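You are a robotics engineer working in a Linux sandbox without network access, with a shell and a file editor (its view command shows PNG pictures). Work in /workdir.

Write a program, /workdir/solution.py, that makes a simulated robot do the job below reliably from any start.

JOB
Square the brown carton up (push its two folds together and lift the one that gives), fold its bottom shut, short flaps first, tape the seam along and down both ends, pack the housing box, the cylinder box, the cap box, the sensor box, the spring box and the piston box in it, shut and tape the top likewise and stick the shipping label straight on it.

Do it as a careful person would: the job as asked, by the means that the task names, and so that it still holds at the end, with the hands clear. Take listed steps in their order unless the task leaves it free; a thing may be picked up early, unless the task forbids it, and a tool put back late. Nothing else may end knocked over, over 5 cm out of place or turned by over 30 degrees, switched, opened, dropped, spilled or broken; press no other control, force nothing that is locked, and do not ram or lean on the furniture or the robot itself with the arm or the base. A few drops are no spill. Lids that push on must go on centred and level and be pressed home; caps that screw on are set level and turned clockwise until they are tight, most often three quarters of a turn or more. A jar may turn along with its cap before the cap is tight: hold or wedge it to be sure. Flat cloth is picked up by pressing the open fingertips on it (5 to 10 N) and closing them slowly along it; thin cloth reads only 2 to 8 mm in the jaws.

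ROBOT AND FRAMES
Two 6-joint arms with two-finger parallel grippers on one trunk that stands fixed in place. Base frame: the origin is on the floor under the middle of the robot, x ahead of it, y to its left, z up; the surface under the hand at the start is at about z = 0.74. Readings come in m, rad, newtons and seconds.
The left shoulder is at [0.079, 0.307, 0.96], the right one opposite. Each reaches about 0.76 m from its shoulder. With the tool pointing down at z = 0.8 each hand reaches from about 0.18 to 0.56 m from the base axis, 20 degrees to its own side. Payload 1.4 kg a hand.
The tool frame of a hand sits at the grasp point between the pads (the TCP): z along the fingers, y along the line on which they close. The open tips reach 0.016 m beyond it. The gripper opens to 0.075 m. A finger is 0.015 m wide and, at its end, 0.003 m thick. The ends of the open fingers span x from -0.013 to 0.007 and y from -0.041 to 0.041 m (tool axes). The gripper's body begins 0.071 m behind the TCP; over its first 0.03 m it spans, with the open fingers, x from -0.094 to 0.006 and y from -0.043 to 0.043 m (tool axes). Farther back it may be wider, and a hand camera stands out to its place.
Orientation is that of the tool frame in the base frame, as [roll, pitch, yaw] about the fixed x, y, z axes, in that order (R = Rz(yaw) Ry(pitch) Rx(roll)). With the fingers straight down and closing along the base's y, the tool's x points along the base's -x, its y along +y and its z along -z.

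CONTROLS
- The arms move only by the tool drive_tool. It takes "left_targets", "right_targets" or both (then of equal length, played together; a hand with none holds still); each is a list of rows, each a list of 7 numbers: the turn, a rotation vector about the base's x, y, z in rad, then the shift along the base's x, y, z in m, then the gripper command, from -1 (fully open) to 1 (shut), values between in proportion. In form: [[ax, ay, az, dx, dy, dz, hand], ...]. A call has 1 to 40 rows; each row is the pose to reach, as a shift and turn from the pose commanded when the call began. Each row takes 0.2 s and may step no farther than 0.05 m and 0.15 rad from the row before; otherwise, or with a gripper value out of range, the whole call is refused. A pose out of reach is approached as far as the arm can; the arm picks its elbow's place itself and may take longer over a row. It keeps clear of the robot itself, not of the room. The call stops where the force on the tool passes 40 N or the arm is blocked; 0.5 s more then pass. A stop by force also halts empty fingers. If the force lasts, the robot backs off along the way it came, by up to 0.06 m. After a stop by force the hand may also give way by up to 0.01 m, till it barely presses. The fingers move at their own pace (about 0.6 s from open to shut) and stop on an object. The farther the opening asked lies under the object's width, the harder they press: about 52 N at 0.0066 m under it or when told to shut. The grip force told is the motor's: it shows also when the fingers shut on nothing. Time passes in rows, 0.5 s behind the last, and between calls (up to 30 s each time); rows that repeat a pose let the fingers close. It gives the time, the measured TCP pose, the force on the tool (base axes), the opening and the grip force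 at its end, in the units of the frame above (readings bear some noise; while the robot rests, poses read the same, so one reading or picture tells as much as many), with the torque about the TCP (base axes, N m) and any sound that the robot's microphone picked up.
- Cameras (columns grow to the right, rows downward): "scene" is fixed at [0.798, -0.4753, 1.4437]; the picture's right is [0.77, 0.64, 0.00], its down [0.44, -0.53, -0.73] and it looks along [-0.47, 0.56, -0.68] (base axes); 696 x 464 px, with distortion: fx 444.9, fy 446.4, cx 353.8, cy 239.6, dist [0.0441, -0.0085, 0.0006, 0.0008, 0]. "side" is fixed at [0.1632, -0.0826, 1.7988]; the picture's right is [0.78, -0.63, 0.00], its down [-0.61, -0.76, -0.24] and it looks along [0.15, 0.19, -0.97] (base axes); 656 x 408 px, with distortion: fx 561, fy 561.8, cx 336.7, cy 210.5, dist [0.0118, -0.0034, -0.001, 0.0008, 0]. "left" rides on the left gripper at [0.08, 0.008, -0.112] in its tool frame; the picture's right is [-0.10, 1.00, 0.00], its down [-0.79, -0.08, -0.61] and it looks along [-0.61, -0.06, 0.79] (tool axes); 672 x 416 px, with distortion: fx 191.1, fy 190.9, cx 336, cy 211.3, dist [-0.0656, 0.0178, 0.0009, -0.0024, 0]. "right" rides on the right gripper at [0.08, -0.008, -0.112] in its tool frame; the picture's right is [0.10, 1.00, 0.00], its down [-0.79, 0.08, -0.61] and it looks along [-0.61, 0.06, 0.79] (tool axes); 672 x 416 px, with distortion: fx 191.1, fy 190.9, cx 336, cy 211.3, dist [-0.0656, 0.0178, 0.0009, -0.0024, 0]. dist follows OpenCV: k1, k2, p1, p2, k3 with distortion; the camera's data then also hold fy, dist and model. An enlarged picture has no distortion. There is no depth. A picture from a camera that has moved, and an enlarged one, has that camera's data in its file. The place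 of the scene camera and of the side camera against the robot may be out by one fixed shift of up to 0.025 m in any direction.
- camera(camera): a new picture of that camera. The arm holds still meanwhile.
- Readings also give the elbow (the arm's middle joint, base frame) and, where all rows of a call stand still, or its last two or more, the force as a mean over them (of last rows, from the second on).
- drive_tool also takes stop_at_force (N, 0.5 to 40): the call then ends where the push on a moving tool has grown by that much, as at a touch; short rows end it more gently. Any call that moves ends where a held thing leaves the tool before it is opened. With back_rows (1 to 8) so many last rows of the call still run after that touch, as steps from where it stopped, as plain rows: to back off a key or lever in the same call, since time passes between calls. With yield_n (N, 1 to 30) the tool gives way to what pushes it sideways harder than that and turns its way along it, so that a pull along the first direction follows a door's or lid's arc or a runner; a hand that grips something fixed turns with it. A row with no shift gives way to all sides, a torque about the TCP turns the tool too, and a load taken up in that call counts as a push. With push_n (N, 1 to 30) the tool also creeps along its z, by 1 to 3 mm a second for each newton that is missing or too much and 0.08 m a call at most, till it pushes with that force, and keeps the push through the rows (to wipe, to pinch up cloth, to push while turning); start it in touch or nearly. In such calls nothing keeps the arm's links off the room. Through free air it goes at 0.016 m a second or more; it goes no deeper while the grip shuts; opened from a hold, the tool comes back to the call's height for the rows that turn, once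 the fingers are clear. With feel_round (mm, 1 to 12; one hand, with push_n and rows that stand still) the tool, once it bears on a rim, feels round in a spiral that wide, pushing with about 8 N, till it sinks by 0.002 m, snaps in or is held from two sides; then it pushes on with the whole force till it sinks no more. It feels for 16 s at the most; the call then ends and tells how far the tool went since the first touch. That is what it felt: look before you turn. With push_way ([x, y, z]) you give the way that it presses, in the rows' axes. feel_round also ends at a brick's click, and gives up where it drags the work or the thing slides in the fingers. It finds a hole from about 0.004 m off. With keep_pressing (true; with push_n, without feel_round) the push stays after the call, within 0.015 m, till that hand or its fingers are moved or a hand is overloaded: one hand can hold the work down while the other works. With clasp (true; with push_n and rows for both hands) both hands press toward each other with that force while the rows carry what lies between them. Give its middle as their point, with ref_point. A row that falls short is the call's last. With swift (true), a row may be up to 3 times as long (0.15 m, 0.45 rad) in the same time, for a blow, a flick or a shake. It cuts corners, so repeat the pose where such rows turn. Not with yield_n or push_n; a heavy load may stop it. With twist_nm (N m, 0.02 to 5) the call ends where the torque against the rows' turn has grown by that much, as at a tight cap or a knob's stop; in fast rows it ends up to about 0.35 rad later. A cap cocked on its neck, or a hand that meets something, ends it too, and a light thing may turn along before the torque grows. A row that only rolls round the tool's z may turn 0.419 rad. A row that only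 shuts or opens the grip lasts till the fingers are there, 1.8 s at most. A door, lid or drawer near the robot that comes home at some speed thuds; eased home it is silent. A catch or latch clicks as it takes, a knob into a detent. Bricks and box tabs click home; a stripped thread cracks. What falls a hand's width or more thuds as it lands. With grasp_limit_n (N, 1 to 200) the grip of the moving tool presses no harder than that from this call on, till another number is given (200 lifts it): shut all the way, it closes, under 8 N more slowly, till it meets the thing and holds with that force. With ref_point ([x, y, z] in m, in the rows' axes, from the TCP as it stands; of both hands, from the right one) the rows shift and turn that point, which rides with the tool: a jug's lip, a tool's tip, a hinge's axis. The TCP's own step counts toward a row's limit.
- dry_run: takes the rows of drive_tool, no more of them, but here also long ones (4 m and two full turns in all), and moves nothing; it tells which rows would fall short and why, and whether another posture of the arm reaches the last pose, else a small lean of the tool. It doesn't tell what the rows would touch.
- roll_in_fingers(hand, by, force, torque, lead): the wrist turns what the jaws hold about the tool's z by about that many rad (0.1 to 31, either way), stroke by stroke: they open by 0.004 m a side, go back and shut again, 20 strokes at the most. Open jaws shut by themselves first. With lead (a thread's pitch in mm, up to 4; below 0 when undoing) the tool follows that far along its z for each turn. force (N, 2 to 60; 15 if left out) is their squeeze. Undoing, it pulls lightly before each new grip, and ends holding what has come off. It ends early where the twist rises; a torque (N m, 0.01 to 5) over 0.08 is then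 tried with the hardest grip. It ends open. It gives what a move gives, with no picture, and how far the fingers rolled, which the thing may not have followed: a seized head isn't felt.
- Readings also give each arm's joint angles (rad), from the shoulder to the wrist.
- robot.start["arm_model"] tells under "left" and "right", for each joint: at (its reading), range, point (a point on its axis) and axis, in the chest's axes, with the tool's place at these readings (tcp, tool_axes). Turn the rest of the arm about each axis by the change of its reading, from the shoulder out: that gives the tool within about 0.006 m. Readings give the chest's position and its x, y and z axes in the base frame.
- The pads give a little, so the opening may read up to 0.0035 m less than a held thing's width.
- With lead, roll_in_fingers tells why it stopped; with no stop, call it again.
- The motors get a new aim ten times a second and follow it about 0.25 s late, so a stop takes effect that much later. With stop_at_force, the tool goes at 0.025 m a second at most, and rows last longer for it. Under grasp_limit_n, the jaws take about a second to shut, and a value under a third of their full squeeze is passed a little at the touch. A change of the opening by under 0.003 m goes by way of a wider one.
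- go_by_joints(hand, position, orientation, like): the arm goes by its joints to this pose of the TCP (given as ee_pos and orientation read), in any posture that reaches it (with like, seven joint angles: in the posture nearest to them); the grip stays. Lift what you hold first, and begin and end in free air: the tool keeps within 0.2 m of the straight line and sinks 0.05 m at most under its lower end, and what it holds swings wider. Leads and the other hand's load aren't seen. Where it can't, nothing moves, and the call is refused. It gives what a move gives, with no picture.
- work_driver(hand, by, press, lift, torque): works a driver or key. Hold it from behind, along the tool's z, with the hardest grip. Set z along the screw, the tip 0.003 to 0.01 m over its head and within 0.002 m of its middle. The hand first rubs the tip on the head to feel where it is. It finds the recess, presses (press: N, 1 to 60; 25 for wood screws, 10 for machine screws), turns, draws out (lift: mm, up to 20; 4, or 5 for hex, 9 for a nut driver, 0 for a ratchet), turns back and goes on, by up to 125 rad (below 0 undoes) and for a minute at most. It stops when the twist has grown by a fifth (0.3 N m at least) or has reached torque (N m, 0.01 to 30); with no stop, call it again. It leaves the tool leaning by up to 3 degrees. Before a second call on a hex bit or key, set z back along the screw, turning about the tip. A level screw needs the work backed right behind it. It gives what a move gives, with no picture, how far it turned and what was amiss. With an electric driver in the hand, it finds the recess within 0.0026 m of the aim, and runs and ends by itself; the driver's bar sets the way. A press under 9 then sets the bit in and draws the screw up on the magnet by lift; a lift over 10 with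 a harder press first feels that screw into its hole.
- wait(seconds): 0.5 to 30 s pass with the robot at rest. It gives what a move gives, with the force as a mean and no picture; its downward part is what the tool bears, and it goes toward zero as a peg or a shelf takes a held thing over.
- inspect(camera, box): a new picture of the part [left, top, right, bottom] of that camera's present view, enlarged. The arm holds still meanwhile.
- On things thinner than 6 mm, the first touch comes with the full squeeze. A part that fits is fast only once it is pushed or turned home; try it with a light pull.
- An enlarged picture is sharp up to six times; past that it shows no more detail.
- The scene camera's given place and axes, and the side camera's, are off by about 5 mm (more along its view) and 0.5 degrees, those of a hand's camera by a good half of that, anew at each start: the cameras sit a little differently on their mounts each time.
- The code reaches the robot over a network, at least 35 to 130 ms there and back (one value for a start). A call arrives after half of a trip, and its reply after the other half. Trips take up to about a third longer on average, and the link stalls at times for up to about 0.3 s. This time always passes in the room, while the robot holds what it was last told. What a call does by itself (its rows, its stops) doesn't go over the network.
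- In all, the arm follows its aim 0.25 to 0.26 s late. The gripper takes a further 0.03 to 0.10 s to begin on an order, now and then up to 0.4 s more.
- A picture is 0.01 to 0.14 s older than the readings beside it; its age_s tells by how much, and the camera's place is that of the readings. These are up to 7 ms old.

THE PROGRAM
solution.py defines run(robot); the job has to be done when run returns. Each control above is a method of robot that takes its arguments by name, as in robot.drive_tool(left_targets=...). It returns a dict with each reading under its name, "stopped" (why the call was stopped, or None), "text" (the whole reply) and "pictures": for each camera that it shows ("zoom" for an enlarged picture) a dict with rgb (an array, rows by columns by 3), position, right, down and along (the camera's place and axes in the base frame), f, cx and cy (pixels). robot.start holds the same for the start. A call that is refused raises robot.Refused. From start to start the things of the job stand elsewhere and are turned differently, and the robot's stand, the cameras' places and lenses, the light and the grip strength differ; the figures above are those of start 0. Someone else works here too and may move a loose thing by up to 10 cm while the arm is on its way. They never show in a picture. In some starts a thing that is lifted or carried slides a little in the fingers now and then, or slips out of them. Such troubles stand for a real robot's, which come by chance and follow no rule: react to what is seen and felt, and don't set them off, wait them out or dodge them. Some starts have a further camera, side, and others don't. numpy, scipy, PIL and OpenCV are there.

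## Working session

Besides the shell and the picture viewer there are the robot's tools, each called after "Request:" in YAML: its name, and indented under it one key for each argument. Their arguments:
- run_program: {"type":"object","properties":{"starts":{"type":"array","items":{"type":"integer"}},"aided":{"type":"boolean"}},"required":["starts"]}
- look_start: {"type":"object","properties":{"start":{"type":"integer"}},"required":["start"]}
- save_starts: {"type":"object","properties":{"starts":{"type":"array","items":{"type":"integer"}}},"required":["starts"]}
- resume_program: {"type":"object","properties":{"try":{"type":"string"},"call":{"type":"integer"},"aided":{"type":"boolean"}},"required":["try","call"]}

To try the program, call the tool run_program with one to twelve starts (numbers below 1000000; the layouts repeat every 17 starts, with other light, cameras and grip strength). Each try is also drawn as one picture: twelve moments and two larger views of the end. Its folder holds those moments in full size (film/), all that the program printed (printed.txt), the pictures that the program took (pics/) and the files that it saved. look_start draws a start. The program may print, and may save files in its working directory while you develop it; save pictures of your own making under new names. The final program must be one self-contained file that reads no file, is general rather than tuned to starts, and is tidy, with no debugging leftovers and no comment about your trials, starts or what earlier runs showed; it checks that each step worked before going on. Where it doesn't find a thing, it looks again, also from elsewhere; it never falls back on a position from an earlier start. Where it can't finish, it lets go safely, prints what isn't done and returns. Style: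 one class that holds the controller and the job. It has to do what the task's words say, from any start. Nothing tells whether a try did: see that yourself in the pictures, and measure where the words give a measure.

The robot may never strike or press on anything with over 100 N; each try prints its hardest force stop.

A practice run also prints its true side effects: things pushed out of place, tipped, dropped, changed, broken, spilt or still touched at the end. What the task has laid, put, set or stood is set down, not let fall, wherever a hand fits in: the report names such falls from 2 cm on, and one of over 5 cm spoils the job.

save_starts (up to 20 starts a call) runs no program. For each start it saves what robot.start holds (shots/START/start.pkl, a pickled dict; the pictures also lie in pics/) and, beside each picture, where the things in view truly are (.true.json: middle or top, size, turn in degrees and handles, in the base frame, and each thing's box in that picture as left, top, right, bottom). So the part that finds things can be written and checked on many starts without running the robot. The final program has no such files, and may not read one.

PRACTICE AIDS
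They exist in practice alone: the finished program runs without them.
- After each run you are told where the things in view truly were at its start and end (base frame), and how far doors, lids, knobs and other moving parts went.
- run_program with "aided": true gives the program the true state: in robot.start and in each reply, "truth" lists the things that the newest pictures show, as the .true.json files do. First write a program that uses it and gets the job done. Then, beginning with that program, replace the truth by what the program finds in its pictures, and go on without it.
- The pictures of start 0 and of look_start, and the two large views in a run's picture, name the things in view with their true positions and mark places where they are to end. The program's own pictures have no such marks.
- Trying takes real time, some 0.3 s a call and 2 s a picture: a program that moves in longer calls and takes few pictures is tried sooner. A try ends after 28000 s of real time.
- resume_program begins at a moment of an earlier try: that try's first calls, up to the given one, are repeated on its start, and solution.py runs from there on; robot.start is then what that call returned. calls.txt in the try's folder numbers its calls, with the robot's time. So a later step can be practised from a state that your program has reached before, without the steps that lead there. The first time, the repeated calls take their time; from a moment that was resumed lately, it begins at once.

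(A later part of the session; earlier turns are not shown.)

Request:
run_program:
  starts: [170,171,173,174,175,176,177,178,179,181]

```text
start 170: the program crashed; ended at 127 s after 45 calls; force stops 0; side effects: none; picture: runs/102_start170/film.png
truly, at the start (base frame, m): brown carton middle [0.281, 0.073, 0.742], turned -26.0 degrees; housing box middle [0.398, 0.46, 0.763], turned -86.0 degrees; brown carton inside top [0.263, 0.038, 0.818], turned -26.0 degrees; cylinder box middle [0.402, 0.33, 0.765], turned -91.0 degrees; cap box middle [0.318, 0.458, 0.766], turned -89.0 degrees; sensor box middle [0.322, 0.328, 0.761], turned -85.0 degrees; spring box middle [0.245, 0.455, 0.762], turned -84.0 degrees; piston box middle [0.249, 0.325, 0.763], turned -90.0 degrees; shipping label middle [0.441, -0.294, 0.815], turned -120.0 degrees; brown carton left wall middle [0.249, 0.089, 0.748], turned to 2.0 degrees (shut 90.0, open 0.0); brown carton left bottom flap middle [0.214, 0.017, 0.748], turned to 0.0 degrees (shut 90.0, open 0.0); brown carton front bottom flap middle [0.244, -0.002, 0.742], turned to 0.0 degrees (shut 90.0, open 0.0); order board middle [0.315, 0.39, 0.744], turned -88.0 degrees; brown carton left top flap middle [0.285, 0.161, 0.748], turned to 0.0 degrees (shut 90.0, open 0.0); brown carton front top flap middle [0.318, 0.149, 0.742], turned to 0.0 degrees (shut 90.0, open 0.0); brown carton back wall middle [0.415, 0.007, 0.751], turned to 178.0 degrees (shut 90.0, open 0.0)
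truly, at the end (base frame, m): brown carton middle [0.281, 0.073, 0.742], turned -26.0 degrees; housing box middle [0.398, 0.46, 0.763], turned -86.0 degrees; brown carton inside top [0.263, 0.038, 0.818], turned -26.0 degrees; cylinder box middle [0.402, 0.33, 0.765], turned -91.0 degrees; cap box middle [0.318, 0.458, 0.766], turned -89.0 degrees; sensor box middle [0.322, 0.328, 0.761], turned -85.0 degrees; spring box middle [0.245, 0.455, 0.762], turned -84.0 degrees; piston box middle [0.249, 0.325, 0.763], turned -90.0 degrees; shipping label middle [0.441, -0.294, 0.815], turned -120.0 degrees; red tape gun middle [0.242, -0.437, 0.769], turned -89.0 degrees; order board middle [0.315, 0.39, 0.744], turned -88.0 degrees; label feeder middle [0.464, -0.307, 0.777], turned -120.0 degrees; brown carton left top flap middle [0.285, 0.161, 0.748], turned to 0.0 degrees (shut 90.0, open 0.0); brown carton front top flap middle [0.318, 0.149, 0.742], turned to 0.0 degrees (shut 90.0, open 0.0); hose plug middle [0.498, 0.442, 0.746], turned 90.0 degrees; brown carton left wall middle [0.249, 0.089, 0.748], turned to 2.0 degrees (shut 90.0, open 0.0)
truly, parts that move: brown carton left wall turns from 90 (shut) to 0 (open) degrees: 2 at the start, 2 to 2 on the way, 2 at the end; brown carton left bottom flap turns from 90 (shut) to 0 (open) degrees: 0 at the start, 0 to 0 on the way, 0 at the end; brown carton front bottom flap turns from 90 (shut) to 0 (open) degrees: 0 at the start, 0 to 0 on the way, 0 at the end; brown carton left top flap turns from 90 (shut) to 0 (open) degrees: 0 at the start, 0 to 0 on the way, 0 at the end; brown carton front top flap turns from 90 (shut) to 0 (open) degrees: 0 at the start, 0 to 0 on the way, 0 at the end; brown carton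 back wall turns from 90 (shut) to 0 (open) degrees: 178 at the start, 178 to 178 on the way, 178 at the end; brown carton back bottom flap turns from 90 (shut) to 0 (open) degrees: 0 at the start, 0 to 0 on the way, 0 at the end; brown carton back top flap turns from 90 (shut) to 0 (open) degrees: 0 at the start, 0 to 0 on the way, 0 at the end
Traceback (most recent call last):
  File "solution.py", line 2523, in run
    d=Dev(robot); d.maxfail=12; d.work()
                                ~~~~~~^^
  File "solution.py", line 2422, in work
    try: super().work(); s.log('END',[w for w,_ in s.undone()][:1])
         ~~~~~~~~~~~~^^
  File "solution.py", line 2314, in work
    sound = any(self.attempt(each) for each in (action, self.recover, self.recover, self.recover))
  File "solution.py", line 2314, in <genexpr>
    sound = any(self.attempt(each) for each in (action, self.recover, self.recover, self.recover))
                ~~~~~~~~~~~~^^^^^^
  File "solution.py", line 2417, in attempt
    if ok: s.keep(n+(str(s.n) if n=='recover' or os.path.exists(f'state_{n}.pkl') else ''))
           ~~~~~~^^^^^^^^^^^^^^^^^^^^^^^^^^^^^^^^^^^^^^^^^^^^^^^^^^^^^^^^^^^^^^^^^^^^^^^^^^
  File "solution.py", line 2342, in keep
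    pickle.dump({k:v for k,v in s.__dict__.items() if k not in('robot','fh','rec','t0','npic','V','chunk','after','roller','stop','maxfail','nfail')},open(f'state_{tag}.pkl','wb'))
    ~~~~~~~~~~~^^^^^^^^^^^^^^^^^^^^^^^^^^^^^^^^^^^^^^^^^^^^^^^^^^^^^^^^^^^^^^^^^^^^^^^^^^^^^^^^^^^^^^^^^^^^^^^^^^^^^^^^^^^^^^^^^^^^^^^^^^^^^^^^^^^^^^^^^^^^^^^^^^^^^^^^^^^^^^^^^^^^^
_pickle.PicklingError: Can't pickle <class '<run_path>.Carton'>: import of module '<run_path>' failed

start 171: the program crashed; ended at 130 s after 45 calls; force stops 0; side effects: none; picture: runs/102_start171/film.png
truly, at the start (base frame, m): brown carton middle [0.486, 0.012, 0.742], turned -82.0 degrees; housing box middle [0.51, 0.253, 0.763], turned 175.0 degrees; brown carton inside top [0.447, 0.006, 0.818], turned -82.0 degrees; cylinder box middle [0.381, 0.269, 0.765], turned 170.0 degrees; cap box middle [0.52, 0.332, 0.766], turned 172.0 degrees; sensor box middle [0.391, 0.349, 0.761], turned 176.0 degrees; spring box middle [0.529, 0.405, 0.762], turned 177.0 degrees; piston box middle [0.4, 0.421, 0.763], turned 171.0 degrees; shipping label middle [0.592, -0.372, 0.815], turned -75.0 degrees; brown carton front bottom flap middle [0.403, 0.0, 0.742], turned to 0.0 degrees (shut 90.0, open 0.0); brown carton left bottom flap middle [0.402, 0.035, 0.748], turned to 0.0 degrees (shut 90.0, open 0.0); brown carton back bottom flap middle [0.425, -0.148, 0.751], turned to 0.0 degrees (shut 90.0, open 0.0); brown carton left wall middle [0.481, 0.047, 0.748], turned to 2.0 degrees (shut 90.0, open 0.0); brown carton right bottom flap middle [0.433, -0.182, 0.744], turned to -0.0 degrees (shut 90.0, open 0.0); order board middle [0.453, 0.346, 0.744], turned 173.0 degrees; brown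 carton back wall middle [0.507, -0.136, 0.751], turned to 178.0 degrees (shut 90.0, open 0.0)
truly, at the end (base frame, m): housing box middle [0.51, 0.253, 0.763], turned 175.0 degrees; brown carton inside top [0.447, 0.006, 0.818], turned -82.0 degrees; cylinder box middle [0.381, 0.269, 0.765], turned 170.0 degrees; cap box middle [0.52, 0.332, 0.766], turned 172.0 degrees; sensor box middle [0.391, 0.349, 0.761], turned 176.0 degrees; spring box middle [0.529, 0.405, 0.762], turned 177.0 degrees; piston box middle [0.4, 0.421, 0.763], turned 171.0 degrees; shipping label middle [0.592, -0.372, 0.815], turned -75.0 degrees; red tape gun middle [0.388, -0.496, 0.769], turned -82.0 degrees; order board middle [0.453, 0.346, 0.744], turned 173.0 degrees; brown carton back bottom flap middle [0.425, -0.148, 0.751], turned to 0.0 degrees (shut 90.0, open 0.0); brown carton back wall middle [0.507, -0.136, 0.751], turned to 178.0 degrees (shut 90.0, open 0.0); label feeder middle [0.618, -0.365, 0.777], turned -75.0 degrees; brown carton left bottom flap middle [0.402, 0.035, 0.748], turned to 0.0 degrees (shut 90.0, open 0.0)
truly, parts that move: brown carton front bottom flap turns from 90 (shut) to 0 (open) degrees: 0 at the start, 0 to 0 on the way, 0 at the end; brown carton left bottom flap turns from 90 (shut) to 0 (open) degrees: 0 at the start, 0 to 0 on the way, 0 at the end; brown carton back bottom flap turns from 90 (shut) to 0 (open) degrees: 0 at the start, 0 to 0 on the way, 0 at the end; brown carton left wall turns from 90 (shut) to 0 (open) degrees: 2 at the start, 2 to 2 on the way, 2 at the end; brown carton right bottom flap turns from 90 (shut) to 0 (open) degrees: -0 at the start, -0 to -0 on the way, -0 at the end; brown carton back wall turns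 from 90 (shut) to 0 (open) degrees: 178 at the start, 178 to 178 on the way, 178 at the end; brown carton right wall turns from 90 (shut) to 0 (open) degrees: 2 at the start, 2 to 2 on the way, 2 at the end; brown carton right top flap turns from 90 (shut) to 0 (open) degrees: -0 at the start, -0 to -0 on the way, -0 at the end
Traceback (most recent call last):
  File "solution.py", line 2523, in run
    d=Dev(robot); d.maxfail=12; d.work()
                                ~~~~~~^^
  File "solution.py", line 2422, in work
    try: super().work(); s.log('END',[w for w,_ in s.undone()][:1])
         ~~~~~~~~~~~~^^
  File "solution.py", line 2314, in work
    sound = any(self.attempt(each) for each in (action, self.recover, self.recover, self.recover))
  File "solution.py", line 2314, in <genexpr>
    sound = any(self.attempt(each) for each in (action, self.recover, self.recover, self.recover))
                ~~~~~~~~~~~~^^^^^^
  File "solution.py", line 2417, in attempt
    if ok: s.keep(n+(str(s.n) if n=='recover' or os.path.exists(f'state_{n}.pkl') else ''))
           ~~~~~~^^^^^^^^^^^^^^^^^^^^^^^^^^^^^^^^^^^^^^^^^^^^^^^^^^^^^^^^^^^^^^^^^^^^^^^^^^
  File "solution.py", line 2342, in keep
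    pickle.dump({k:v for k,v in s.__dict__.items() if k not in('robot','fh','rec','t0','npic','V','chunk','after','roller','stop','maxfail','nfail')},open(f'state_{tag}.pkl','wb'))
    ~~~~~~~~~~~^^^^^^^^^^^^^^^^^^^^^^^^^^^^^^^^^^^^^^^^^^^^^^^^^^^^^^^^^^^^^^^^^^^^^^^^^^^^^^^^^^^^^^^^^^^^^^^^^^^^^^^^^^^^^^^^^^^^^^^^^^^^^^^^^^^^^^^^^^^^^^^^^^^^^^^^^^^^^^^^^^^^^
_pickle.PicklingError: Can't pickle <class '<run_path>.Carton'>: import of module '<run_path>' failed

start 173: the program crashed; ended at 126 s after 45 calls; force stops 0; side effects: none; picture: runs/102_start173/film.png
truly, at the start (base frame, m): housing box middle [0.52, 0.457, 0.763], turned -84.0 degrees; brown carton inside top [0.408, 0.073, 0.818], turned -110.0 degrees; cylinder box middle [0.528, 0.327, 0.765], turned -89.0 degrees; cap box middle [0.44, 0.452, 0.766], turned -87.0 degrees; sensor box middle [0.449, 0.322, 0.761], turned -83.0 degrees; spring box middle [0.367, 0.447, 0.762], turned -82.0 degrees; piston box middle [0.376, 0.317, 0.763], turned -88.0 degrees; shipping label middle [0.601, -0.294, 0.815], turned -72.0 degrees; brown carton back bottom flap middle [0.317, -0.053, 0.751], turned to 0.0 degrees (shut 90.0, open 0.0); brown carton right bottom flap middle [0.308, -0.087, 0.744], turned to -0.0 degrees (shut 90.0, open 0.0); brown carton front bottom flap middle [0.367, 0.088, 0.742], turned to 0.0 degrees (shut 90.0, open 0.0); brown carton back wall middle [0.396, -0.081, 0.751], turned to 178.0 degrees (shut 90.0, open 0.0); brown carton left bottom flap middle [0.382, 0.12, 0.748], turned to 0.0 degrees (shut 90.0, open 0.0); brown carton right wall middle [0.384, -0.114, 0.744], turned to 2.0 degrees (shut 90.0, open 0.0); brown carton left wall middle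 [0.457, 0.093, 0.748], turned to 2.0 degrees (shut 90.0, open 0.0); brown carton back top flap middle [0.475, -0.109, 0.751], turned to 0.0 degrees (shut 90.0, open 0.0)
truly, at the end (base frame, m): housing box middle [0.52, 0.457, 0.763], turned -84.0 degrees; brown carton inside top [0.408, 0.073, 0.818], turned -110.0 degrees; cylinder box middle [0.528, 0.327, 0.765], turned -89.0 degrees; cap box middle [0.44, 0.452, 0.766], turned -87.0 degrees; sensor box middle [0.449, 0.322, 0.761], turned -83.0 degrees; spring box middle [0.367, 0.447, 0.762], turned -82.0 degrees; piston box middle [0.376, 0.317, 0.763], turned -88.0 degrees; shipping label middle [0.601, -0.294, 0.815], turned -72.0 degrees; red tape gun middle [0.391, -0.421, 0.769], turned -97.0 degrees; order board middle [0.44, 0.383, 0.744], turned -86.0 degrees; brown carton left bottom flap middle [0.382, 0.12, 0.748], turned to 0.0 degrees (shut 90.0, open 0.0); brown carton right wall middle [0.384, -0.114, 0.744], turned to 2.0 degrees (shut 90.0, open 0.0); brown carton right bottom flap middle [0.308, -0.087, 0.744], turned to -0.0 degrees (shut 90.0, open 0.0); brown carton front bottom flap middle [0.367, 0.088, 0.742], turned to 0.0 degrees (shut 90.0, open 0.0); brown carton back wall middle [0.396, -0.081, 0.751], turned to 178.0 degrees (shut 90.0, open 0.0); brown carton back bottom flap middle [0.317, -0.053, 0.751], turned to 0.0 degrees (shut 90.0, open 0.0)
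truly, parts that move: brown carton back bottom flap turns from 90 (shut) to 0 (open) degrees: 0 at the start, 0 to 0 on the way, 0 at the end; brown carton right bottom flap turns from 90 (shut) to 0 (open) degrees: -0 at the start, -0 to -0 on the way, -0 at the end; brown carton front bottom flap turns from 90 (shut) to 0 (open) degrees: 0 at the start, 0 to 0 on the way, 0 at the end; brown carton back wall turns from 90 (shut) to 0 (open) degrees: 178 at the start, 178 to 178 on the way, 178 at the end; brown carton left bottom flap turns from 90 (shut) to 0 (open) degrees: 0 at the start, 0 to 0 on the way, 0 at the end; brown carton right wall turns from 90 (shut) to 0 (open) degrees: 2 at the start, 2 to 2 on the way, 2 at the end; brown carton left wall turns from 90 (shut) to 0 (open) degrees: 2 at the start, 2 to 2 on the way, 2 at the end; brown carton back top flap turns from 90 (shut) to 0 (open) degrees: 0 at the start, 0 to 0 on the way, 0 at the end
Traceback (most recent call last):
  File "solution.py", line 2523, in run
    d=Dev(robot); d.maxfail=12; d.work()
                                ~~~~~~^^
  File "solution.py", line 2422, in work
    try: super().work(); s.log('END',[w for w,_ in s.undone()][:1])
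         ~~~~~~~~~~~~^^
  File "solution.py", line 2314, in work
    sound = any(self.attempt(each) for each in (action, self.recover, self.recover, self.recover))
  File "solution.py", line 2314, in <genexpr>
    sound = any(self.attempt(each) for each in (action, self.recover, self.recover, self.recover))
                ~~~~~~~~~~~~^^^^^^
  File "solution.py", line 2417, in attempt
    if ok: s.keep(n+(str(s.n) if n=='recover' or os.path.exists(f'state_{n}.pkl') else ''))
           ~~~~~~^^^^^^^^^^^^^^^^^^^^^^^^^^^^^^^^^^^^^^^^^^^^^^^^^^^^^^^^^^^^^^^^^^^^^^^^^^
  File "solution.py", line 2342, in keep
    pickle.dump({k:v for k,v in s.__dict__.items() if k not in('robot','fh','rec','t0','npic','V','chunk','after','roller','stop','maxfail','nfail')},open(f'state_{tag}.pkl','wb'))
    ~~~~~~~~~~~^^^^^^^^^^^^^^^^^^^^^^^^^^^^^^^^^^^^^^^^^^^^^^^^^^^^^^^^^^^^^^^^^^^^^^^^^^^^^^^^^^^^^^^^^^^^^^^^^^^^^^^^^^^^^^^^^^^^^^^^^^^^^^^^^^^^^^^^^^^^^^^^^^^^^^^^^^^^^^^^^^^^^
_pickle.PicklingError: Can't pickle <class '<run_path>.Carton'>: import of module '<run_path>' failed

start 174: the program crashed; ended at 127 s after 45 calls; force stops 0; side effects: none; picture: runs/102_start174/film.png
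truly, at the start (base frame, m): brown carton middle [0.368, -0.034, 0.742], turned -101.0 degrees; housing box middle [0.45, 0.333, 0.763], turned -92.0 degrees; brown carton inside top [0.329, -0.026, 0.818], turned -101.0 degrees; cylinder box middle [0.441, 0.203, 0.765], turned -97.0 degrees; cap box middle [0.37, 0.338, 0.766], turned -95.0 degrees; sensor box middle [0.362, 0.208, 0.761], turned -91.0 degrees; spring box middle [0.297, 0.343, 0.762], turned -90.0 degrees; piston box middle [0.289, 0.213, 0.763], turned -96.0 degrees; shipping label middle [0.506, -0.466, 0.815], turned -106.0 degrees; brown carton front bottom flap middle [0.286, -0.017, 0.742], turned to 0.0 degrees (shut 90.0, open 0.0); brown carton left bottom flap middle [0.297, 0.016, 0.748], turned to 0.0 degrees (shut 90.0, open 0.0); brown carton back bottom flap middle [0.256, -0.164, 0.751], turned to 0.0 degrees (shut 90.0, open 0.0); brown carton left wall middle [0.375, 0.0, 0.748], turned to 2.0 degrees (shut 90.0, open 0.0); brown carton back wall middle [0.338, -0.181, 0.751], turned to 178.0 degrees (shut 90.0, open 0.0); brown carton front top flap middle [0.45, -0.051, 0.742], turned to 0.0 degrees (shut 90.0, open 0.0); brown carton left top flap middle [0.453, -0.015, 0.748], turned to 0.0 degrees (shut 90.0, open 0.0)
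truly, at the end (base frame, m): brown carton middle [0.368, -0.034, 0.742], turned -101.0 degrees; housing box middle [0.45, 0.333, 0.763], turned -92.0 degrees; brown carton inside top [0.329, -0.026, 0.818], turned -101.0 degrees; cylinder box middle [0.441, 0.203, 0.765], turned -97.0 degrees; cap box middle [0.37, 0.338, 0.766], turned -95.0 degrees; sensor box middle [0.362, 0.208, 0.761], turned -91.0 degrees; spring box middle [0.297, 0.343, 0.762], turned -90.0 degrees; piston box middle [0.289, 0.213, 0.763], turned -96.0 degrees; shipping label middle [0.506, -0.466, 0.815], turned -106.0 degrees; order board middle [0.361, 0.27, 0.744], turned -94.0 degrees; brown carton right bottom flap middle [0.253, -0.199, 0.744], turned to -0.0 degrees (shut 90.0, open 0.0); brown carton right wall middle [0.331, -0.216, 0.744], turned to 2.0 degrees (shut 90.0, open 0.0); red tape gun middle [0.37, -0.484, 0.769], turned -89.0 degrees; brown carton back bottom flap middle [0.256, -0.164, 0.751], turned to 0.0 degrees (shut 90.0, open 0.0); brown carton back wall middle [0.338, -0.181, 0.751], turned to 178.0 degrees (shut 90.0, open 0.0); brown carton back top flap middle [0.42, -0.198, 0.751], turned to 0.0 degrees (shut 90.0, open 0.0)
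truly, parts that move: brown carton front bottom flap turns from 90 (shut) to 0 (open) degrees: 0 at the start, 0 to 0 on the way, 0 at the end; brown carton left bottom flap turns from 90 (shut) to 0 (open) degrees: 0 at the start, 0 to 0 on the way, 0 at the end; brown carton back bottom flap turns from 90 (shut) to 0 (open) degrees: 0 at the start, 0 to 0 on the way, 0 at the end; brown carton left wall turns from 90 (shut) to 0 (open) degrees: 2 at the start, 2 to 2 on the way, 2 at the end; brown carton back wall turns from 90 (shut) to 0 (open) degrees: 178 at the start, 178 to 178 on the way, 178 at the end; brown carton front top flap turns from 90 (shut) to 0 (open) degrees: 0 at the start, 0 to 0 on the way, 0 at the end; brown carton left top flap turns from 90 (shut) to 0 (open) degrees: 0 at the start, 0 to 0 on the way, 0 at the end; brown carton back top flap turns from 90 (shut) to 0 (open) degrees: 0 at the start, 0 to 0 on the way, 0 at the end
Traceback (most recent call last):
  File "solution.py", line 2523, in run
    d=Dev(robot); d.maxfail=12; d.work()
                                ~~~~~~^^
  File "solution.py", line 2422, in work
    try: super().work(); s.log('END',[w for w,_ in s.undone()][:1])
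         ~~~~~~~~~~~~^^
  File "solution.py", line 2314, in work
    sound = any(self.attempt(each) for each in (action, self.recover, self.recover, self.recover))
  File "solution.py", line 2314, in <genexpr>
    sound = any(self.attempt(each) for each in (action, self.recover, self.recover, self.recover))
                ~~~~~~~~~~~~^^^^^^
  File "solution.py", line 2417, in attempt
    if ok: s.keep(n+(str(s.n) if n=='recover' or os.path.exists(f'state_{n}.pkl') else ''))
           ~~~~~~^^^^^^^^^^^^^^^^^^^^^^^^^^^^^^^^^^^^^^^^^^^^^^^^^^^^^^^^^^^^^^^^^^^^^^^^^^
  File "solution.py", line 2342, in keep
    pickle.dump({k:v for k,v in s.__dict__.items() if k not in('robot','fh','rec','t0','npic','V','chunk','after','roller','stop','maxfail','nfail')},open(f'state_{tag}.pkl','wb'))
    ~~~~~~~~~~~^^^^^^^^^^^^^^^^^^^^^^^^^^^^^^^^^^^^^^^^^^^^^^^^^^^^^^^^^^^^^^^^^^^^^^^^^^^^^^^^^^^^^^^^^^^^^^^^^^^^^^^^^^^^^^^^^^^^^^^^^^^^^^^^^^^^^^^^^^^^^^^^^^^^^^^^^^^^^^^^^^^^^
_pickle.PicklingError: Can't pickle <class '<run_path>.Carton'>: import of module '<run_path>' failed

start 175: the program crashed; ended at 128 s after 45 calls; force stops 0; side effects: none; picture: runs/102_start175/film.png
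truly, at the start (base frame, m): brown carton middle [0.468, 0.014, 0.742], turned -93.0 degrees; housing box middle [0.559, 0.381, 0.763], turned -103.0 degrees; brown carton inside top [0.429, 0.017, 0.818], turned -93.0 degrees; cylinder box middle [0.526, 0.255, 0.765], turned -108.0 degrees; cap box middle [0.482, 0.401, 0.766], turned -106.0 degrees; sensor box middle [0.449, 0.275, 0.761], turned -102.0 degrees; spring box middle [0.411, 0.42, 0.762], turned -101.0 degrees; piston box middle [0.378, 0.294, 0.763], turned -107.0 degrees; shipping label middle [0.593, -0.413, 0.815], turned -107.0 degrees; order board middle [0.46, 0.337, 0.744], turned -105.0 degrees; brown carton back bottom flap middle [0.376, -0.13, 0.751], turned to 0.0 degrees (shut 90.0, open 0.0); brown carton front bottom flap middle [0.385, 0.019, 0.742], turned to 0.0 degrees (shut 90.0, open 0.0); brown carton left bottom flap middle [0.391, 0.054, 0.748], turned to 0.0 degrees (shut 90.0, open 0.0); brown carton right bottom flap middle [0.378, -0.166, 0.744], turned to -0.0 degrees (shut 90.0, open 0.0); brown carton back wall middle [0.459, -0.135, 0.751], turned to 178.0 degrees (shut 90.0, open 0.0); brown carton left wall middle [0.47, 0.049, 0.748], turned to 2.0 degrees (shut 90.0, open 0.0)
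truly, at the end (base frame, m): housing box middle [0.559, 0.381, 0.763], turned -103.0 degrees; brown carton inside top [0.429, 0.017, 0.818], turned -93.0 degrees; cylinder box middle [0.526, 0.255, 0.765], turned -108.0 degrees; cap box middle [0.482, 0.401, 0.766], turned -106.0 degrees; sensor box middle [0.449, 0.275, 0.761], turned -102.0 degrees; spring box middle [0.411, 0.42, 0.762], turned -101.0 degrees; piston box middle [0.378, 0.294, 0.763], turned -107.0 degrees; shipping label middle [0.593, -0.413, 0.815], turned -107.0 degrees; red tape gun middle [0.435, -0.464, 0.769], turned -80.0 degrees; order board middle [0.46, 0.337, 0.744], turned -105.0 degrees; brown carton back bottom flap middle [0.376, -0.13, 0.751], turned to 0.0 degrees (shut 90.0, open 0.0); brown carton right wall middle [0.457, -0.171, 0.744], turned to 2.0 degrees (shut 90.0, open 0.0); brown carton back wall middle [0.459, -0.135, 0.751], turned to 178.0 degrees (shut 90.0, open 0.0); brown carton left bottom flap middle [0.391, 0.054, 0.748], turned to 0.0 degrees (shut 90.0, open 0.0); brown carton right top flap middle [0.537, -0.175, 0.744], turned to -0.0 degrees (shut 90.0, open 0.0); label feeder middle [0.618, -0.421, 0.777], turned -107.0 degrees
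truly, parts that move: brown carton back bottom flap turns from 90 (shut) to 0 (open) degrees: 0 at the start, 0 to 0 on the way, 0 at the end; brown carton front bottom flap turns from 90 (shut) to 0 (open) degrees: 0 at the start, 0 to 0 on the way, 0 at the end; brown carton left bottom flap turns from 90 (shut) to 0 (open) degrees: 0 at the start, 0 to 0 on the way, 0 at the end; brown carton right bottom flap turns from 90 (shut) to 0 (open) degrees: -0 at the start, -0 to -0 on the way, -0 at the end; brown carton back wall turns from 90 (shut) to 0 (open) degrees: 178 at the start, 178 to 178 on the way, 178 at the end; brown carton left wall turns from 90 (shut) to 0 (open) degrees: 2 at the start, 2 to 2 on the way, 2 at the end; brown carton right wall turns from 90 (shut) to 0 (open) degrees: 2 at the start, 2 to 2 on the way, 2 at the end; brown carton right top flap turns from 90 (shut) to 0 (open) degrees: -0 at the start, -0 to -0 on the way, -0 at the end
Traceback (most recent call last):
  File "solution.py", line 2523, in run
    d=Dev(robot); d.maxfail=12; d.work()
                                ~~~~~~^^
  File "solution.py", line 2422, in work
    try: super().work(); s.log('END',[w for w,_ in s.undone()][:1])
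         ~~~~~~~~~~~~^^
  File "solution.py", line 2314, in work
    sound = any(self.attempt(each) for each in (action, self.recover, self.recover, self.recover))
  File "solution.py", line 2314, in <genexpr>
    sound = any(self.attempt(each) for each in (action, self.recover, self.recover, self.recover))
                ~~~~~~~~~~~~^^^^^^
  File "solution.py", line 2417, in attempt
    if ok: s.keep(n+(str(s.n) if n=='recover' or os.path.exists(f'state_{n}.pkl') else ''))
           ~~~~~~^^^^^^^^^^^^^^^^^^^^^^^^^^^^^^^^^^^^^^^^^^^^^^^^^^^^^^^^^^^^^^^^^^^^^^^^^^
  File "solution.py", line 2342, in keep
    pickle.dump({k:v for k,v in s.__dict__.items() if k not in('robot','fh','rec','t0','npic','V','chunk','after','roller','stop','maxfail','nfail')},open(f'state_{tag}.pkl','wb'))
    ~~~~~~~~~~~^^^^^^^^^^^^^^^^^^^^^^^^^^^^^^^^^^^^^^^^^^^^^^^^^^^^^^^^^^^^^^^^^^^^^^^^^^^^^^^^^^^^^^^^^^^^^^^^^^^^^^^^^^^^^^^^^^^^^^^^^^^^^^^^^^^^^^^^^^^^^^^^^^^^^^^^^^^^^^^^^^^^^
_pickle.PicklingError: Can't pickle <class '<run_path>.Carton'>: import of module '<run_path>' failed

start 176: the program crashed; ended at 129 s after 45 calls; force stops 0; side effects: none; picture: runs/102_start176/film.png
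truly, at the start (base frame, m): housing box middle [0.507, 0.343, 0.763], turned -89.0 degrees; brown carton inside top [0.449, -0.066, 0.818], turned -93.0 degrees; cylinder box middle [0.505, 0.213, 0.765], turned -94.0 degrees; cap box middle [0.427, 0.344, 0.766], turned -92.0 degrees; sensor box middle [0.425, 0.214, 0.761], turned -88.0 degrees; spring box middle [0.354, 0.345, 0.762], turned -87.0 degrees; piston box middle [0.352, 0.215, 0.763], turned -93.0 degrees; shipping label middle [0.562, -0.453, 0.815], turned -98.0 degrees; brown carton front bottom flap middle [0.405, -0.063, 0.742], turned to 0.0 degrees (shut 90.0, open 0.0); brown carton left bottom flap middle [0.411, -0.029, 0.748], turned to 0.0 degrees (shut 90.0, open 0.0); brown carton back bottom flap middle [0.396, -0.213, 0.751], turned to 0.0 degrees (shut 90.0, open 0.0); brown carton right bottom flap middle [0.398, -0.248, 0.744], turned to -0.0 degrees (shut 90.0, open 0.0); brown carton left wall middle [0.49, -0.033, 0.748], turned to 2.0 degrees (shut 90.0, open 0.0); order board middle [0.421, 0.276, 0.744], turned -91.0 degrees; brown carton back wall middle [0.48, -0.218, 0.751], turned to 178.0 degrees (shut 90.0, open 0.0); brown carton right wall middle [0.477, -0.253, 0.744], turned to 2.0 degrees (shut 90.0, open 0.0)
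truly, at the end (base frame, m): housing box middle [0.507, 0.343, 0.763], turned -89.0 degrees; brown carton inside top [0.449, -0.066, 0.818], turned -93.0 degrees; cylinder box middle [0.505, 0.213, 0.765], turned -94.0 degrees; cap box middle [0.427, 0.344, 0.766], turned -92.0 degrees; sensor box middle [0.425, 0.214, 0.761], turned -88.0 degrees; spring box middle [0.354, 0.345, 0.762], turned -87.0 degrees; piston box middle [0.352, 0.215, 0.763], turned -93.0 degrees; shipping label middle [0.562, -0.453, 0.815], turned -98.0 degrees; brown carton right bottom flap middle [0.398, -0.248, 0.744], turned to -0.0 degrees (shut 90.0, open 0.0); order board middle [0.421, 0.276, 0.744], turned -91.0 degrees; red tape gun middle [0.384, -0.519, 0.769], turned -109.0 degrees; brown carton back bottom flap middle [0.396, -0.213, 0.751], turned to 0.0 degrees (shut 90.0, open 0.0); brown carton right wall middle [0.477, -0.253, 0.744], turned to 2.0 degrees (shut 90.0, open 0.0); brown carton back wall middle [0.48, -0.218, 0.751], turned to 178.0 degrees (shut 90.0, open 0.0); brown carton right top flap middle [0.557, -0.258, 0.744], turned to -0.0 degrees (shut 90.0, open 0.0); label feeder middle [0.588, -0.456, 0.777], turned -98.0 degrees
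truly, parts that move: brown carton front bottom flap turns from 90 (shut) to 0 (open) degrees: 0 at the start, 0 to 0 on the way, 0 at the end; brown carton left bottom flap turns from 90 (shut) to 0 (open) degrees: 0 at the start, 0 to 0 on the way, 0 at the end; brown carton back bottom flap turns from 90 (shut) to 0 (open) degrees: 0 at the start, 0 to 0 on the way, 0 at the end; brown carton right bottom flap turns from 90 (shut) to 0 (open) degrees: -0 at the start, -0 to -0 on the way, -0 at the end; brown carton left wall turns from 90 (shut) to 0 (open) degrees: 2 at the start, 2 to 2 on the way, 2 at the end; brown carton back wall turns from 90 (shut) to 0 (open) degrees: 178 at the start, 178 to 178 on the way, 178 at the end; brown carton right wall turns from 90 (shut) to 0 (open) degrees: 2 at the start, 2 to 2 on the way, 2 at the end; brown carton left top flap turns from 90 (shut) to 0 (open) degrees: 0 at the start, 0 to 0 on the way, 0 at the end
Traceback (most recent call last):
  File "solution.py", line 2523, in run
    d=Dev(robot); d.maxfail=12; d.work()
                                ~~~~~~^^
  File "solution.py", line 2422, in work
    try: super().work(); s.log('END',[w for w,_ in s.undone()][:1])
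         ~~~~~~~~~~~~^^
  File "solution.py", line 2314, in work
    sound = any(self.attempt(each) for each in (action, self.recover, self.recover, self.recover))
  File "solution.py", line 2314, in <genexpr>
    sound = any(self.attempt(each) for each in (action, self.recover, self.recover, self.recover))
                ~~~~~~~~~~~~^^^^^^
  File "solution.py", line 2417, in attempt
    if ok: s.keep(n+(str(s.n) if n=='recover' or os.path.exists(f'state_{n}.pkl') else ''))
           ~~~~~~^^^^^^^^^^^^^^^^^^^^^^^^^^^^^^^^^^^^^^^^^^^^^^^^^^^^^^^^^^^^^^^^^^^^^^^^^^
  File "solution.py", line 2342, in keep
    pickle.dump({k:v for k,v in s.__dict__.items() if k not in('robot','fh','rec','t0','npic','V','chunk','after','roller','stop','maxfail','nfail')},open(f'state_{tag}.pkl','wb'))
    ~~~~~~~~~~~^^^^^^^^^^^^^^^^^^^^^^^^^^^^^^^^^^^^^^^^^^^^^^^^^^^^^^^^^^^^^^^^^^^^^^^^^^^^^^^^^^^^^^^^^^^^^^^^^^^^^^^^^^^^^^^^^^^^^^^^^^^^^^^^^^^^^^^^^^^^^^^^^^^^^^^^^^^^^^^^^^^^^
_pickle.PicklingError: Can't pickle <class '<run_path>.Carton'>: import of module '<run_path>' failed

start 177: the program crashed; ended at 133 s after 45 calls; force stops 0; side effects: none; picture: runs/102_start177/film.png
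truly, at the start (base frame, m): housing box middle [0.525, 0.258, 0.763], turned -82.0 degrees; brown carton inside top [0.418, -0.123, 0.818], turned -92.0 degrees; cylinder box middle [0.539, 0.128, 0.765], turned -87.0 degrees; cap box middle [0.445, 0.249, 0.766], turned -85.0 degrees; sensor box middle [0.459, 0.12, 0.761], turned -81.0 degrees; spring box middle [0.373, 0.241, 0.762], turned -80.0 degrees; piston box middle [0.387, 0.112, 0.763], turned -86.0 degrees; shipping label middle [0.648, -0.504, 0.815], turned -71.0 degrees; order board middle [0.448, 0.181, 0.744], turned -84.0 degrees; brown carton left bottom flap middle [0.379, -0.086, 0.748], turned to 0.0 degrees (shut 90.0, open 0.0); brown carton front bottom flap middle [0.373, -0.121, 0.742], turned to 0.0 degrees (shut 90.0, open 0.0); brown carton left wall middle [0.458, -0.089, 0.748], turned to 2.0 degrees (shut 90.0, open 0.0); brown carton back bottom flap middle [0.367, -0.271, 0.751], turned to 0.0 degrees (shut 90.0, open 0.0); brown carton right bottom flap middle [0.37, -0.306, 0.744], turned to -0.0 degrees (shut 90.0, open 0.0); brown carton left top flap middle [0.538, -0.093, 0.748], turned to 0.0 degrees (shut 90.0, open 0.0); brown carton back wall middle [0.451, -0.274, 0.751], turned to 178.0 degrees (shut 90.0, open 0.0)
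truly, at the end (base frame, m): housing box middle [0.525, 0.258, 0.763], turned -82.0 degrees; brown carton inside top [0.418, -0.123, 0.818], turned -92.0 degrees; cylinder box middle [0.539, 0.128, 0.765], turned -87.0 degrees; cap box middle [0.445, 0.249, 0.766], turned -85.0 degrees; sensor box middle [0.459, 0.12, 0.761], turned -81.0 degrees; spring box middle [0.373, 0.241, 0.762], turned -80.0 degrees; piston box middle [0.387, 0.112, 0.763], turned -86.0 degrees; shipping label middle [0.648, -0.504, 0.815], turned -71.0 degrees; brown carton right bottom flap middle [0.37, -0.306, 0.744], turned to -0.0 degrees (shut 90.0, open 0.0); brown carton back bottom flap middle [0.367, -0.271, 0.751], turned to 0.0 degrees (shut 90.0, open 0.0); brown carton right wall middle [0.45, -0.31, 0.744], turned to 2.0 degrees (shut 90.0, open 0.0); brown carton back wall middle [0.451, -0.274, 0.751], turned to 178.0 degrees (shut 90.0, open 0.0); order board middle [0.448, 0.181, 0.744], turned -84.0 degrees; brown carton front bottom flap middle [0.373, -0.121, 0.742], turned to 0.0 degrees (shut 90.0, open 0.0); brown carton right top flap middle [0.53, -0.312, 0.744], turned to -0.0 degrees (shut 90.0, open 0.0); brown carton back top flap middle [0.535, -0.278, 0.751], turned to 0.0 degrees (shut 90.0, open 0.0)
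truly, parts that move: brown carton left bottom flap turns from 90 (shut) to 0 (open) degrees: 0 at the start, 0 to 0 on the way, 0 at the end; brown carton front bottom flap turns from 90 (shut) to 0 (open) degrees: 0 at the start, 0 to 0 on the way, 0 at the end; brown carton left wall turns from 90 (shut) to 0 (open) degrees: 2 at the start, 2 to 2 on the way, 2 at the end; brown carton back bottom flap turns from 90 (shut) to 0 (open) degrees: 0 at the start, 0 to 0 on the way, 0 at the end; brown carton right bottom flap turns from 90 (shut) to 0 (open) degrees: -0 at the start, -0 to -0 on the way, -0 at the end; brown carton left top flap turns from 90 (shut) to 0 (open) degrees: 0 at the start, 0 to 0 on the way, 0 at the end; brown carton back wall turns from 90 (shut) to 0 (open) degrees: 178 at the start, 178 to 178 on the way, 178 at the end; brown carton front top flap turns from 90 (shut) to 0 (open) degrees: 0 at the start, 0 to 0 on the way, 0 at the end
Traceback (most recent call last):
  File "solution.py", line 2523, in run
    d=Dev(robot); d.maxfail=12; d.work()
                                ~~~~~~^^
  File "solution.py", line 2422, in work
    try: super().work(); s.log('END',[w for w,_ in s.undone()][:1])
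         ~~~~~~~~~~~~^^
  File "solution.py", line 2314, in work
    sound = any(self.attempt(each) for each in (action, self.recover, self.recover, self.recover))
  File "solution.py", line 2314, in <genexpr>
    sound = any(self.attempt(each) for each in (action, self.recover, self.recover, self.recover))
                ~~~~~~~~~~~~^^^^^^
  File "solution.py", line 2417, in attempt
    if ok: s.keep(n+(str(s.n) if n=='recover' or os.path.exists(f'state_{n}.pkl') else ''))
           ~~~~~~^^^^^^^^^^^^^^^^^^^^^^^^^^^^^^^^^^^^^^^^^^^^^^^^^^^^^^^^^^^^^^^^^^^^^^^^^^
  File "solution.py", line 2342, in keep
    pickle.dump({k:v for k,v in s.__dict__.items() if k not in('robot','fh','rec','t0','npic','V','chunk','after','roller','stop','maxfail','nfail')},open(f'state_{tag}.pkl','wb'))
    ~~~~~~~~~~~^^^^^^^^^^^^^^^^^^^^^^^^^^^^^^^^^^^^^^^^^^^^^^^^^^^^^^^^^^^^^^^^^^^^^^^^^^^^^^^^^^^^^^^^^^^^^^^^^^^^^^^^^^^^^^^^^^^^^^^^^^^^^^^^^^^^^^^^^^^^^^^^^^^^^^^^^^^^^^^^^^^^^
_pickle.PicklingError: Can't pickle <class '<run_path>.Carton'>: import of module '<run_path>' failed

start 178: the program crashed; ended at 128 s after 45 calls; force stops 0; side effects: none; picture: runs/102_start178/film.png
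truly, at the start (base frame, m): housing box middle [0.449, 0.144, 0.763], turned 171.0 degrees; brown carton inside top [0.409, -0.039, 0.818], turned -93.0 degrees; cylinder box middle [0.322, 0.17, 0.765], turned 166.0 degrees; cap box middle [0.465, 0.223, 0.766], turned 168.0 degrees; sensor box middle [0.337, 0.248, 0.761], turned 172.0 degrees; spring box middle [0.479, 0.294, 0.762], turned 173.0 degrees; piston box middle [0.351, 0.32, 0.763], turned 167.0 degrees; shipping label middle [0.57, -0.389, 0.815], turned -103.0 degrees; brown carton left bottom flap middle [0.371, -0.002, 0.748], turned to 0.0 degrees (shut 90.0, open 0.0); brown carton front bottom flap middle [0.365, -0.037, 0.742], turned to 0.0 degrees (shut 90.0, open 0.0); brown carton back bottom flap middle [0.357, -0.187, 0.751], turned to 0.0 degrees (shut 90.0, open 0.0); order board middle [0.399, 0.241, 0.744], turned 169.0 degrees; brown carton left wall middle [0.45, -0.006, 0.748], turned to 2.0 degrees (shut 90.0, open 0.0); brown carton right bottom flap middle [0.359, -0.222, 0.744], turned to -0.0 degrees (shut 90.0, open 0.0); brown carton back wall middle [0.441, -0.191, 0.751], turned to 178.0 degrees (shut 90.0, open 0.0); brown carton right wall middle [0.439, -0.226, 0.744], turned to 2.0 degrees (shut 90.0, open 0.0)
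truly, at the end (base frame, m): housing box middle [0.449, 0.144, 0.763], turned 171.0 degrees; brown carton inside top [0.409, -0.039, 0.818], turned -93.0 degrees; cylinder box middle [0.322, 0.17, 0.765], turned 166.0 degrees; cap box middle [0.465, 0.223, 0.766], turned 168.0 degrees; sensor box middle [0.337, 0.248, 0.761], turned 172.0 degrees; spring box middle [0.479, 0.294, 0.762], turned 173.0 degrees; piston box middle [0.351, 0.32, 0.763], turned 167.0 degrees; shipping label middle [0.57, -0.389, 0.815], turned -103.0 degrees; brown carton right bottom flap middle [0.359, -0.222, 0.744], turned to -0.0 degrees (shut 90.0, open 0.0); order board middle [0.399, 0.241, 0.744], turned 169.0 degrees; brown carton back bottom flap middle [0.357, -0.187, 0.751], turned to 0.0 degrees (shut 90.0, open 0.0); red tape gun middle [0.397, -0.537, 0.769], turned -97.0 degrees; brown carton right wall middle [0.439, -0.226, 0.744], turned to 2.0 degrees (shut 90.0, open 0.0); brown carton back wall middle [0.441, -0.191, 0.751], turned to 178.0 degrees (shut 90.0, open 0.0); brown carton right top flap middle [0.519, -0.23, 0.744], turned to -0.0 degrees (shut 90.0, open 0.0); brown carton back top flap middle [0.525, -0.195, 0.751], turned to 0.0 degrees (shut 90.0, open 0.0)
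truly, parts that move: brown carton left bottom flap turns from 90 (shut) to 0 (open) degrees: 0 at the start, 0 to 0 on the way, 0 at the end; brown carton front bottom flap turns from 90 (shut) to 0 (open) degrees: 0 at the start, 0 to 0 on the way, 0 at the end; brown carton back bottom flap turns from 90 (shut) to 0 (open) degrees: 0 at the start, 0 to 0 on the way, 0 at the end; brown carton left wall turns from 90 (shut) to 0 (open) degrees: 2 at the start, 2 to 2 on the way, 2 at the end; brown carton right bottom flap turns from 90 (shut) to 0 (open) degrees: -0 at the start, -0 to -0 on the way, -0 at the end; brown carton back wall turns from 90 (shut) to 0 (open) degrees: 178 at the start, 178 to 178 on the way, 178 at the end; brown carton right wall turns from 90 (shut) to 0 (open) degrees: 2 at the start, 2 to 2 on the way, 2 at the end; brown carton left top flap turns from 90 (shut) to 0 (open) degrees: 0 at the start, 0 to 0 on the way, 0 at the end
Traceback (most recent call last):
  File "solution.py", line 2523, in run
    d=Dev(robot); d.maxfail=12; d.work()
                                ~~~~~~^^
  File "solution.py", line 2422, in work
    try: super().work(); s.log('END',[w for w,_ in s.undone()][:1])
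         ~~~~~~~~~~~~^^
  File "solution.py", line 2314, in work
    sound = any(self.attempt(each) for each in (action, self.recover, self.recover, self.recover))
  File "solution.py", line 2314, in <genexpr>
    sound = any(self.attempt(each) for each in (action, self.recover, self.recover, self.recover))
                ~~~~~~~~~~~~^^^^^^
  File "solution.py", line 2417, in attempt
    if ok: s.keep(n+(str(s.n) if n=='recover' or os.path.exists(f'state_{n}.pkl') else ''))
           ~~~~~~^^^^^^^^^^^^^^^^^^^^^^^^^^^^^^^^^^^^^^^^^^^^^^^^^^^^^^^^^^^^^^^^^^^^^^^^^^
  File "solution.py", line 2342, in keep
    pickle.dump({k:v for k,v in s.__dict__.items() if k not in('robot','fh','rec','t0','npic','V','chunk','after','roller','stop','maxfail','nfail')},open(f'state_{tag}.pkl','wb'))
    ~~~~~~~~~~~^^^^^^^^^^^^^^^^^^^^^^^^^^^^^^^^^^^^^^^^^^^^^^^^^^^^^^^^^^^^^^^^^^^^^^^^^^^^^^^^^^^^^^^^^^^^^^^^^^^^^^^^^^^^^^^^^^^^^^^^^^^^^^^^^^^^^^^^^^^^^^^^^^^^^^^^^^^^^^^^^^^^^
_pickle.PicklingError: Can't pickle <class '<run_path>.Carton'>: import of module '<run_path>' failed

start 179: the program crashed; ended at 129 s after 45 calls; force stops 0; side effects: none; picture: runs/102_start179/film.png
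truly, at the start (base frame, m): brown carton middle [0.432, -0.011, 0.742], turned -81.0 degrees; housing box middle [0.478, 0.394, 0.763], turned -73.0 degrees; brown carton inside top [0.392, -0.017, 0.818], turned -81.0 degrees; cylinder box middle [0.511, 0.268, 0.765], turned -78.0 degrees; cap box middle [0.401, 0.373, 0.766], turned -76.0 degrees; sensor box middle [0.434, 0.247, 0.761], turned -72.0 degrees; spring box middle [0.33, 0.355, 0.762], turned -71.0 degrees; piston box middle [0.363, 0.229, 0.763], turned -77.0 degrees; shipping label middle [0.53, -0.424, 0.815], turned -59.0 degrees; brown carton left bottom flap middle [0.347, 0.012, 0.748], turned to 0.0 degrees (shut 90.0, open 0.0); brown carton front bottom flap middle [0.349, -0.024, 0.742], turned to 0.0 degrees (shut 90.0, open 0.0); order board middle [0.413, 0.306, 0.744], turned -75.0 degrees; brown carton back bottom flap middle [0.371, -0.172, 0.751], turned to 0.0 degrees (shut 90.0, open 0.0); brown carton left wall middle [0.426, 0.023, 0.748], turned to 2.0 degrees (shut 90.0, open 0.0); brown carton right bottom flap middle [0.38, -0.206, 0.744], turned to -0.0 degrees (shut 90.0, open 0.0); brown carton back wall middle [0.454, -0.159, 0.751], turned to 178.0 degrees (shut 90.0, open 0.0)
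truly, at the end (base frame, m): brown carton middle [0.432, -0.011, 0.742], turned -81.0 degrees; housing box middle [0.478, 0.394, 0.763], turned -73.0 degrees; brown carton inside top [0.392, -0.017, 0.818], turned -81.0 degrees; cylinder box middle [0.511, 0.268, 0.765], turned -78.0 degrees; cap box middle [0.401, 0.373, 0.766], turned -76.0 degrees; sensor box middle [0.434, 0.247, 0.761], turned -72.0 degrees; spring box middle [0.33, 0.355, 0.762], turned -71.0 degrees; piston box middle [0.363, 0.229, 0.763], turned -77.0 degrees; shipping label middle [0.53, -0.424, 0.815], turned -59.0 degrees; red tape gun middle [0.337, -0.423, 0.769], turned -81.0 degrees; order board middle [0.413, 0.306, 0.744], turned -75.0 degrees; brown carton right bottom flap middle [0.38, -0.206, 0.744], turned to -0.0 degrees (shut 90.0, open 0.0); brown carton back bottom flap middle [0.371, -0.172, 0.751], turned to 0.0 degrees (shut 90.0, open 0.0); brown carton right wall middle [0.459, -0.194, 0.744], turned to 2.0 degrees (shut 90.0, open 0.0); label feeder middle [0.553, -0.41, 0.777], turned -59.0 degrees; brown carton back wall middle [0.454, -0.159, 0.751], turned to 178.0 degrees (shut 90.0, open 0.0)
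truly, parts that move: brown carton left bottom flap turns from 90 (shut) to 0 (open) degrees: 0 at the start, 0 to 0 on the way, 0 at the end; brown carton front bottom flap turns from 90 (shut) to 0 (open) degrees: 0 at the start, 0 to 0 on the way, 0 at the end; brown carton back bottom flap turns from 90 (shut) to 0 (open) degrees: 0 at the start, 0 to 0 on the way, 0 at the end; brown carton left wall turns from 90 (shut) to 0 (open) degrees: 2 at the start, 2 to 2 on the way, 2 at the end; brown carton right bottom flap turns from 90 (shut) to 0 (open) degrees: -0 at the start, -0 to -0 on the way, -0 at the end; brown carton back wall turns from 90 (shut) to 0 (open) degrees: 178 at the start, 178 to 178 on the way, 178 at the end; brown carton left top flap turns from 90 (shut) to 0 (open) degrees: 0 at the start, 0 to 0 on the way, 0 at the end; brown carton front top flap turns from 90 (shut) to 0 (open) degrees: 0 at the start, 0 to 0 on the way, 0 at the end
Traceback (most recent call last):
  File "solution.py", line 2523, in run
    d=Dev(robot); d.maxfail=12; d.work()
                                ~~~~~~^^
  File "solution.py", line 2422, in work
    try: super().work(); s.log('END',[w for w,_ in s.undone()][:1])
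         ~~~~~~~~~~~~^^
  File "solution.py", line 2314, in work
    sound = any(self.attempt(each) for each in (action, self.recover, self.recover, self.recover))
  File "solution.py", line 2314, in <genexpr>
    sound = any(self.attempt(each) for each in (action, self.recover, self.recover, self.recover))
                ~~~~~~~~~~~~^^^^^^
  File "solution.py", line 2417, in attempt
    if ok: s.keep(n+(str(s.n) if n=='recover' or os.path.exists(f'state_{n}.pkl') else ''))
           ~~~~~~^^^^^^^^^^^^^^^^^^^^^^^^^^^^^^^^^^^^^^^^^^^^^^^^^^^^^^^^^^^^^^^^^^^^^^^^^^
  File "solution.py", line 2342, in keep
    pickle.dump({k:v for k,v in s.__dict__.items() if k not in('robot','fh','rec','t0','npic','V','chunk','after','roller','stop','maxfail','nfail')},open(f'state_{tag}.pkl','wb'))
    ~~~~~~~~~~~^^^^^^^^^^^^^^^^^^^^^^^^^^^^^^^^^^^^^^^^^^^^^^^^^^^^^^^^^^^^^^^^^^^^^^^^^^^^^^^^^^^^^^^^^^^^^^^^^^^^^^^^^^^^^^^^^^^^^^^^^^^^^^^^^^^^^^^^^^^^^^^^^^^^^^^^^^^^^^^^^^^^^
_pickle.PicklingError: Can't pickle <class '<run_path>.Carton'>: import of module '<run_path>' failed

start 181: the program crashed; ended at 129 s after 45 calls; force stops 0; side effects: none; picture: runs/102_start181/film.png
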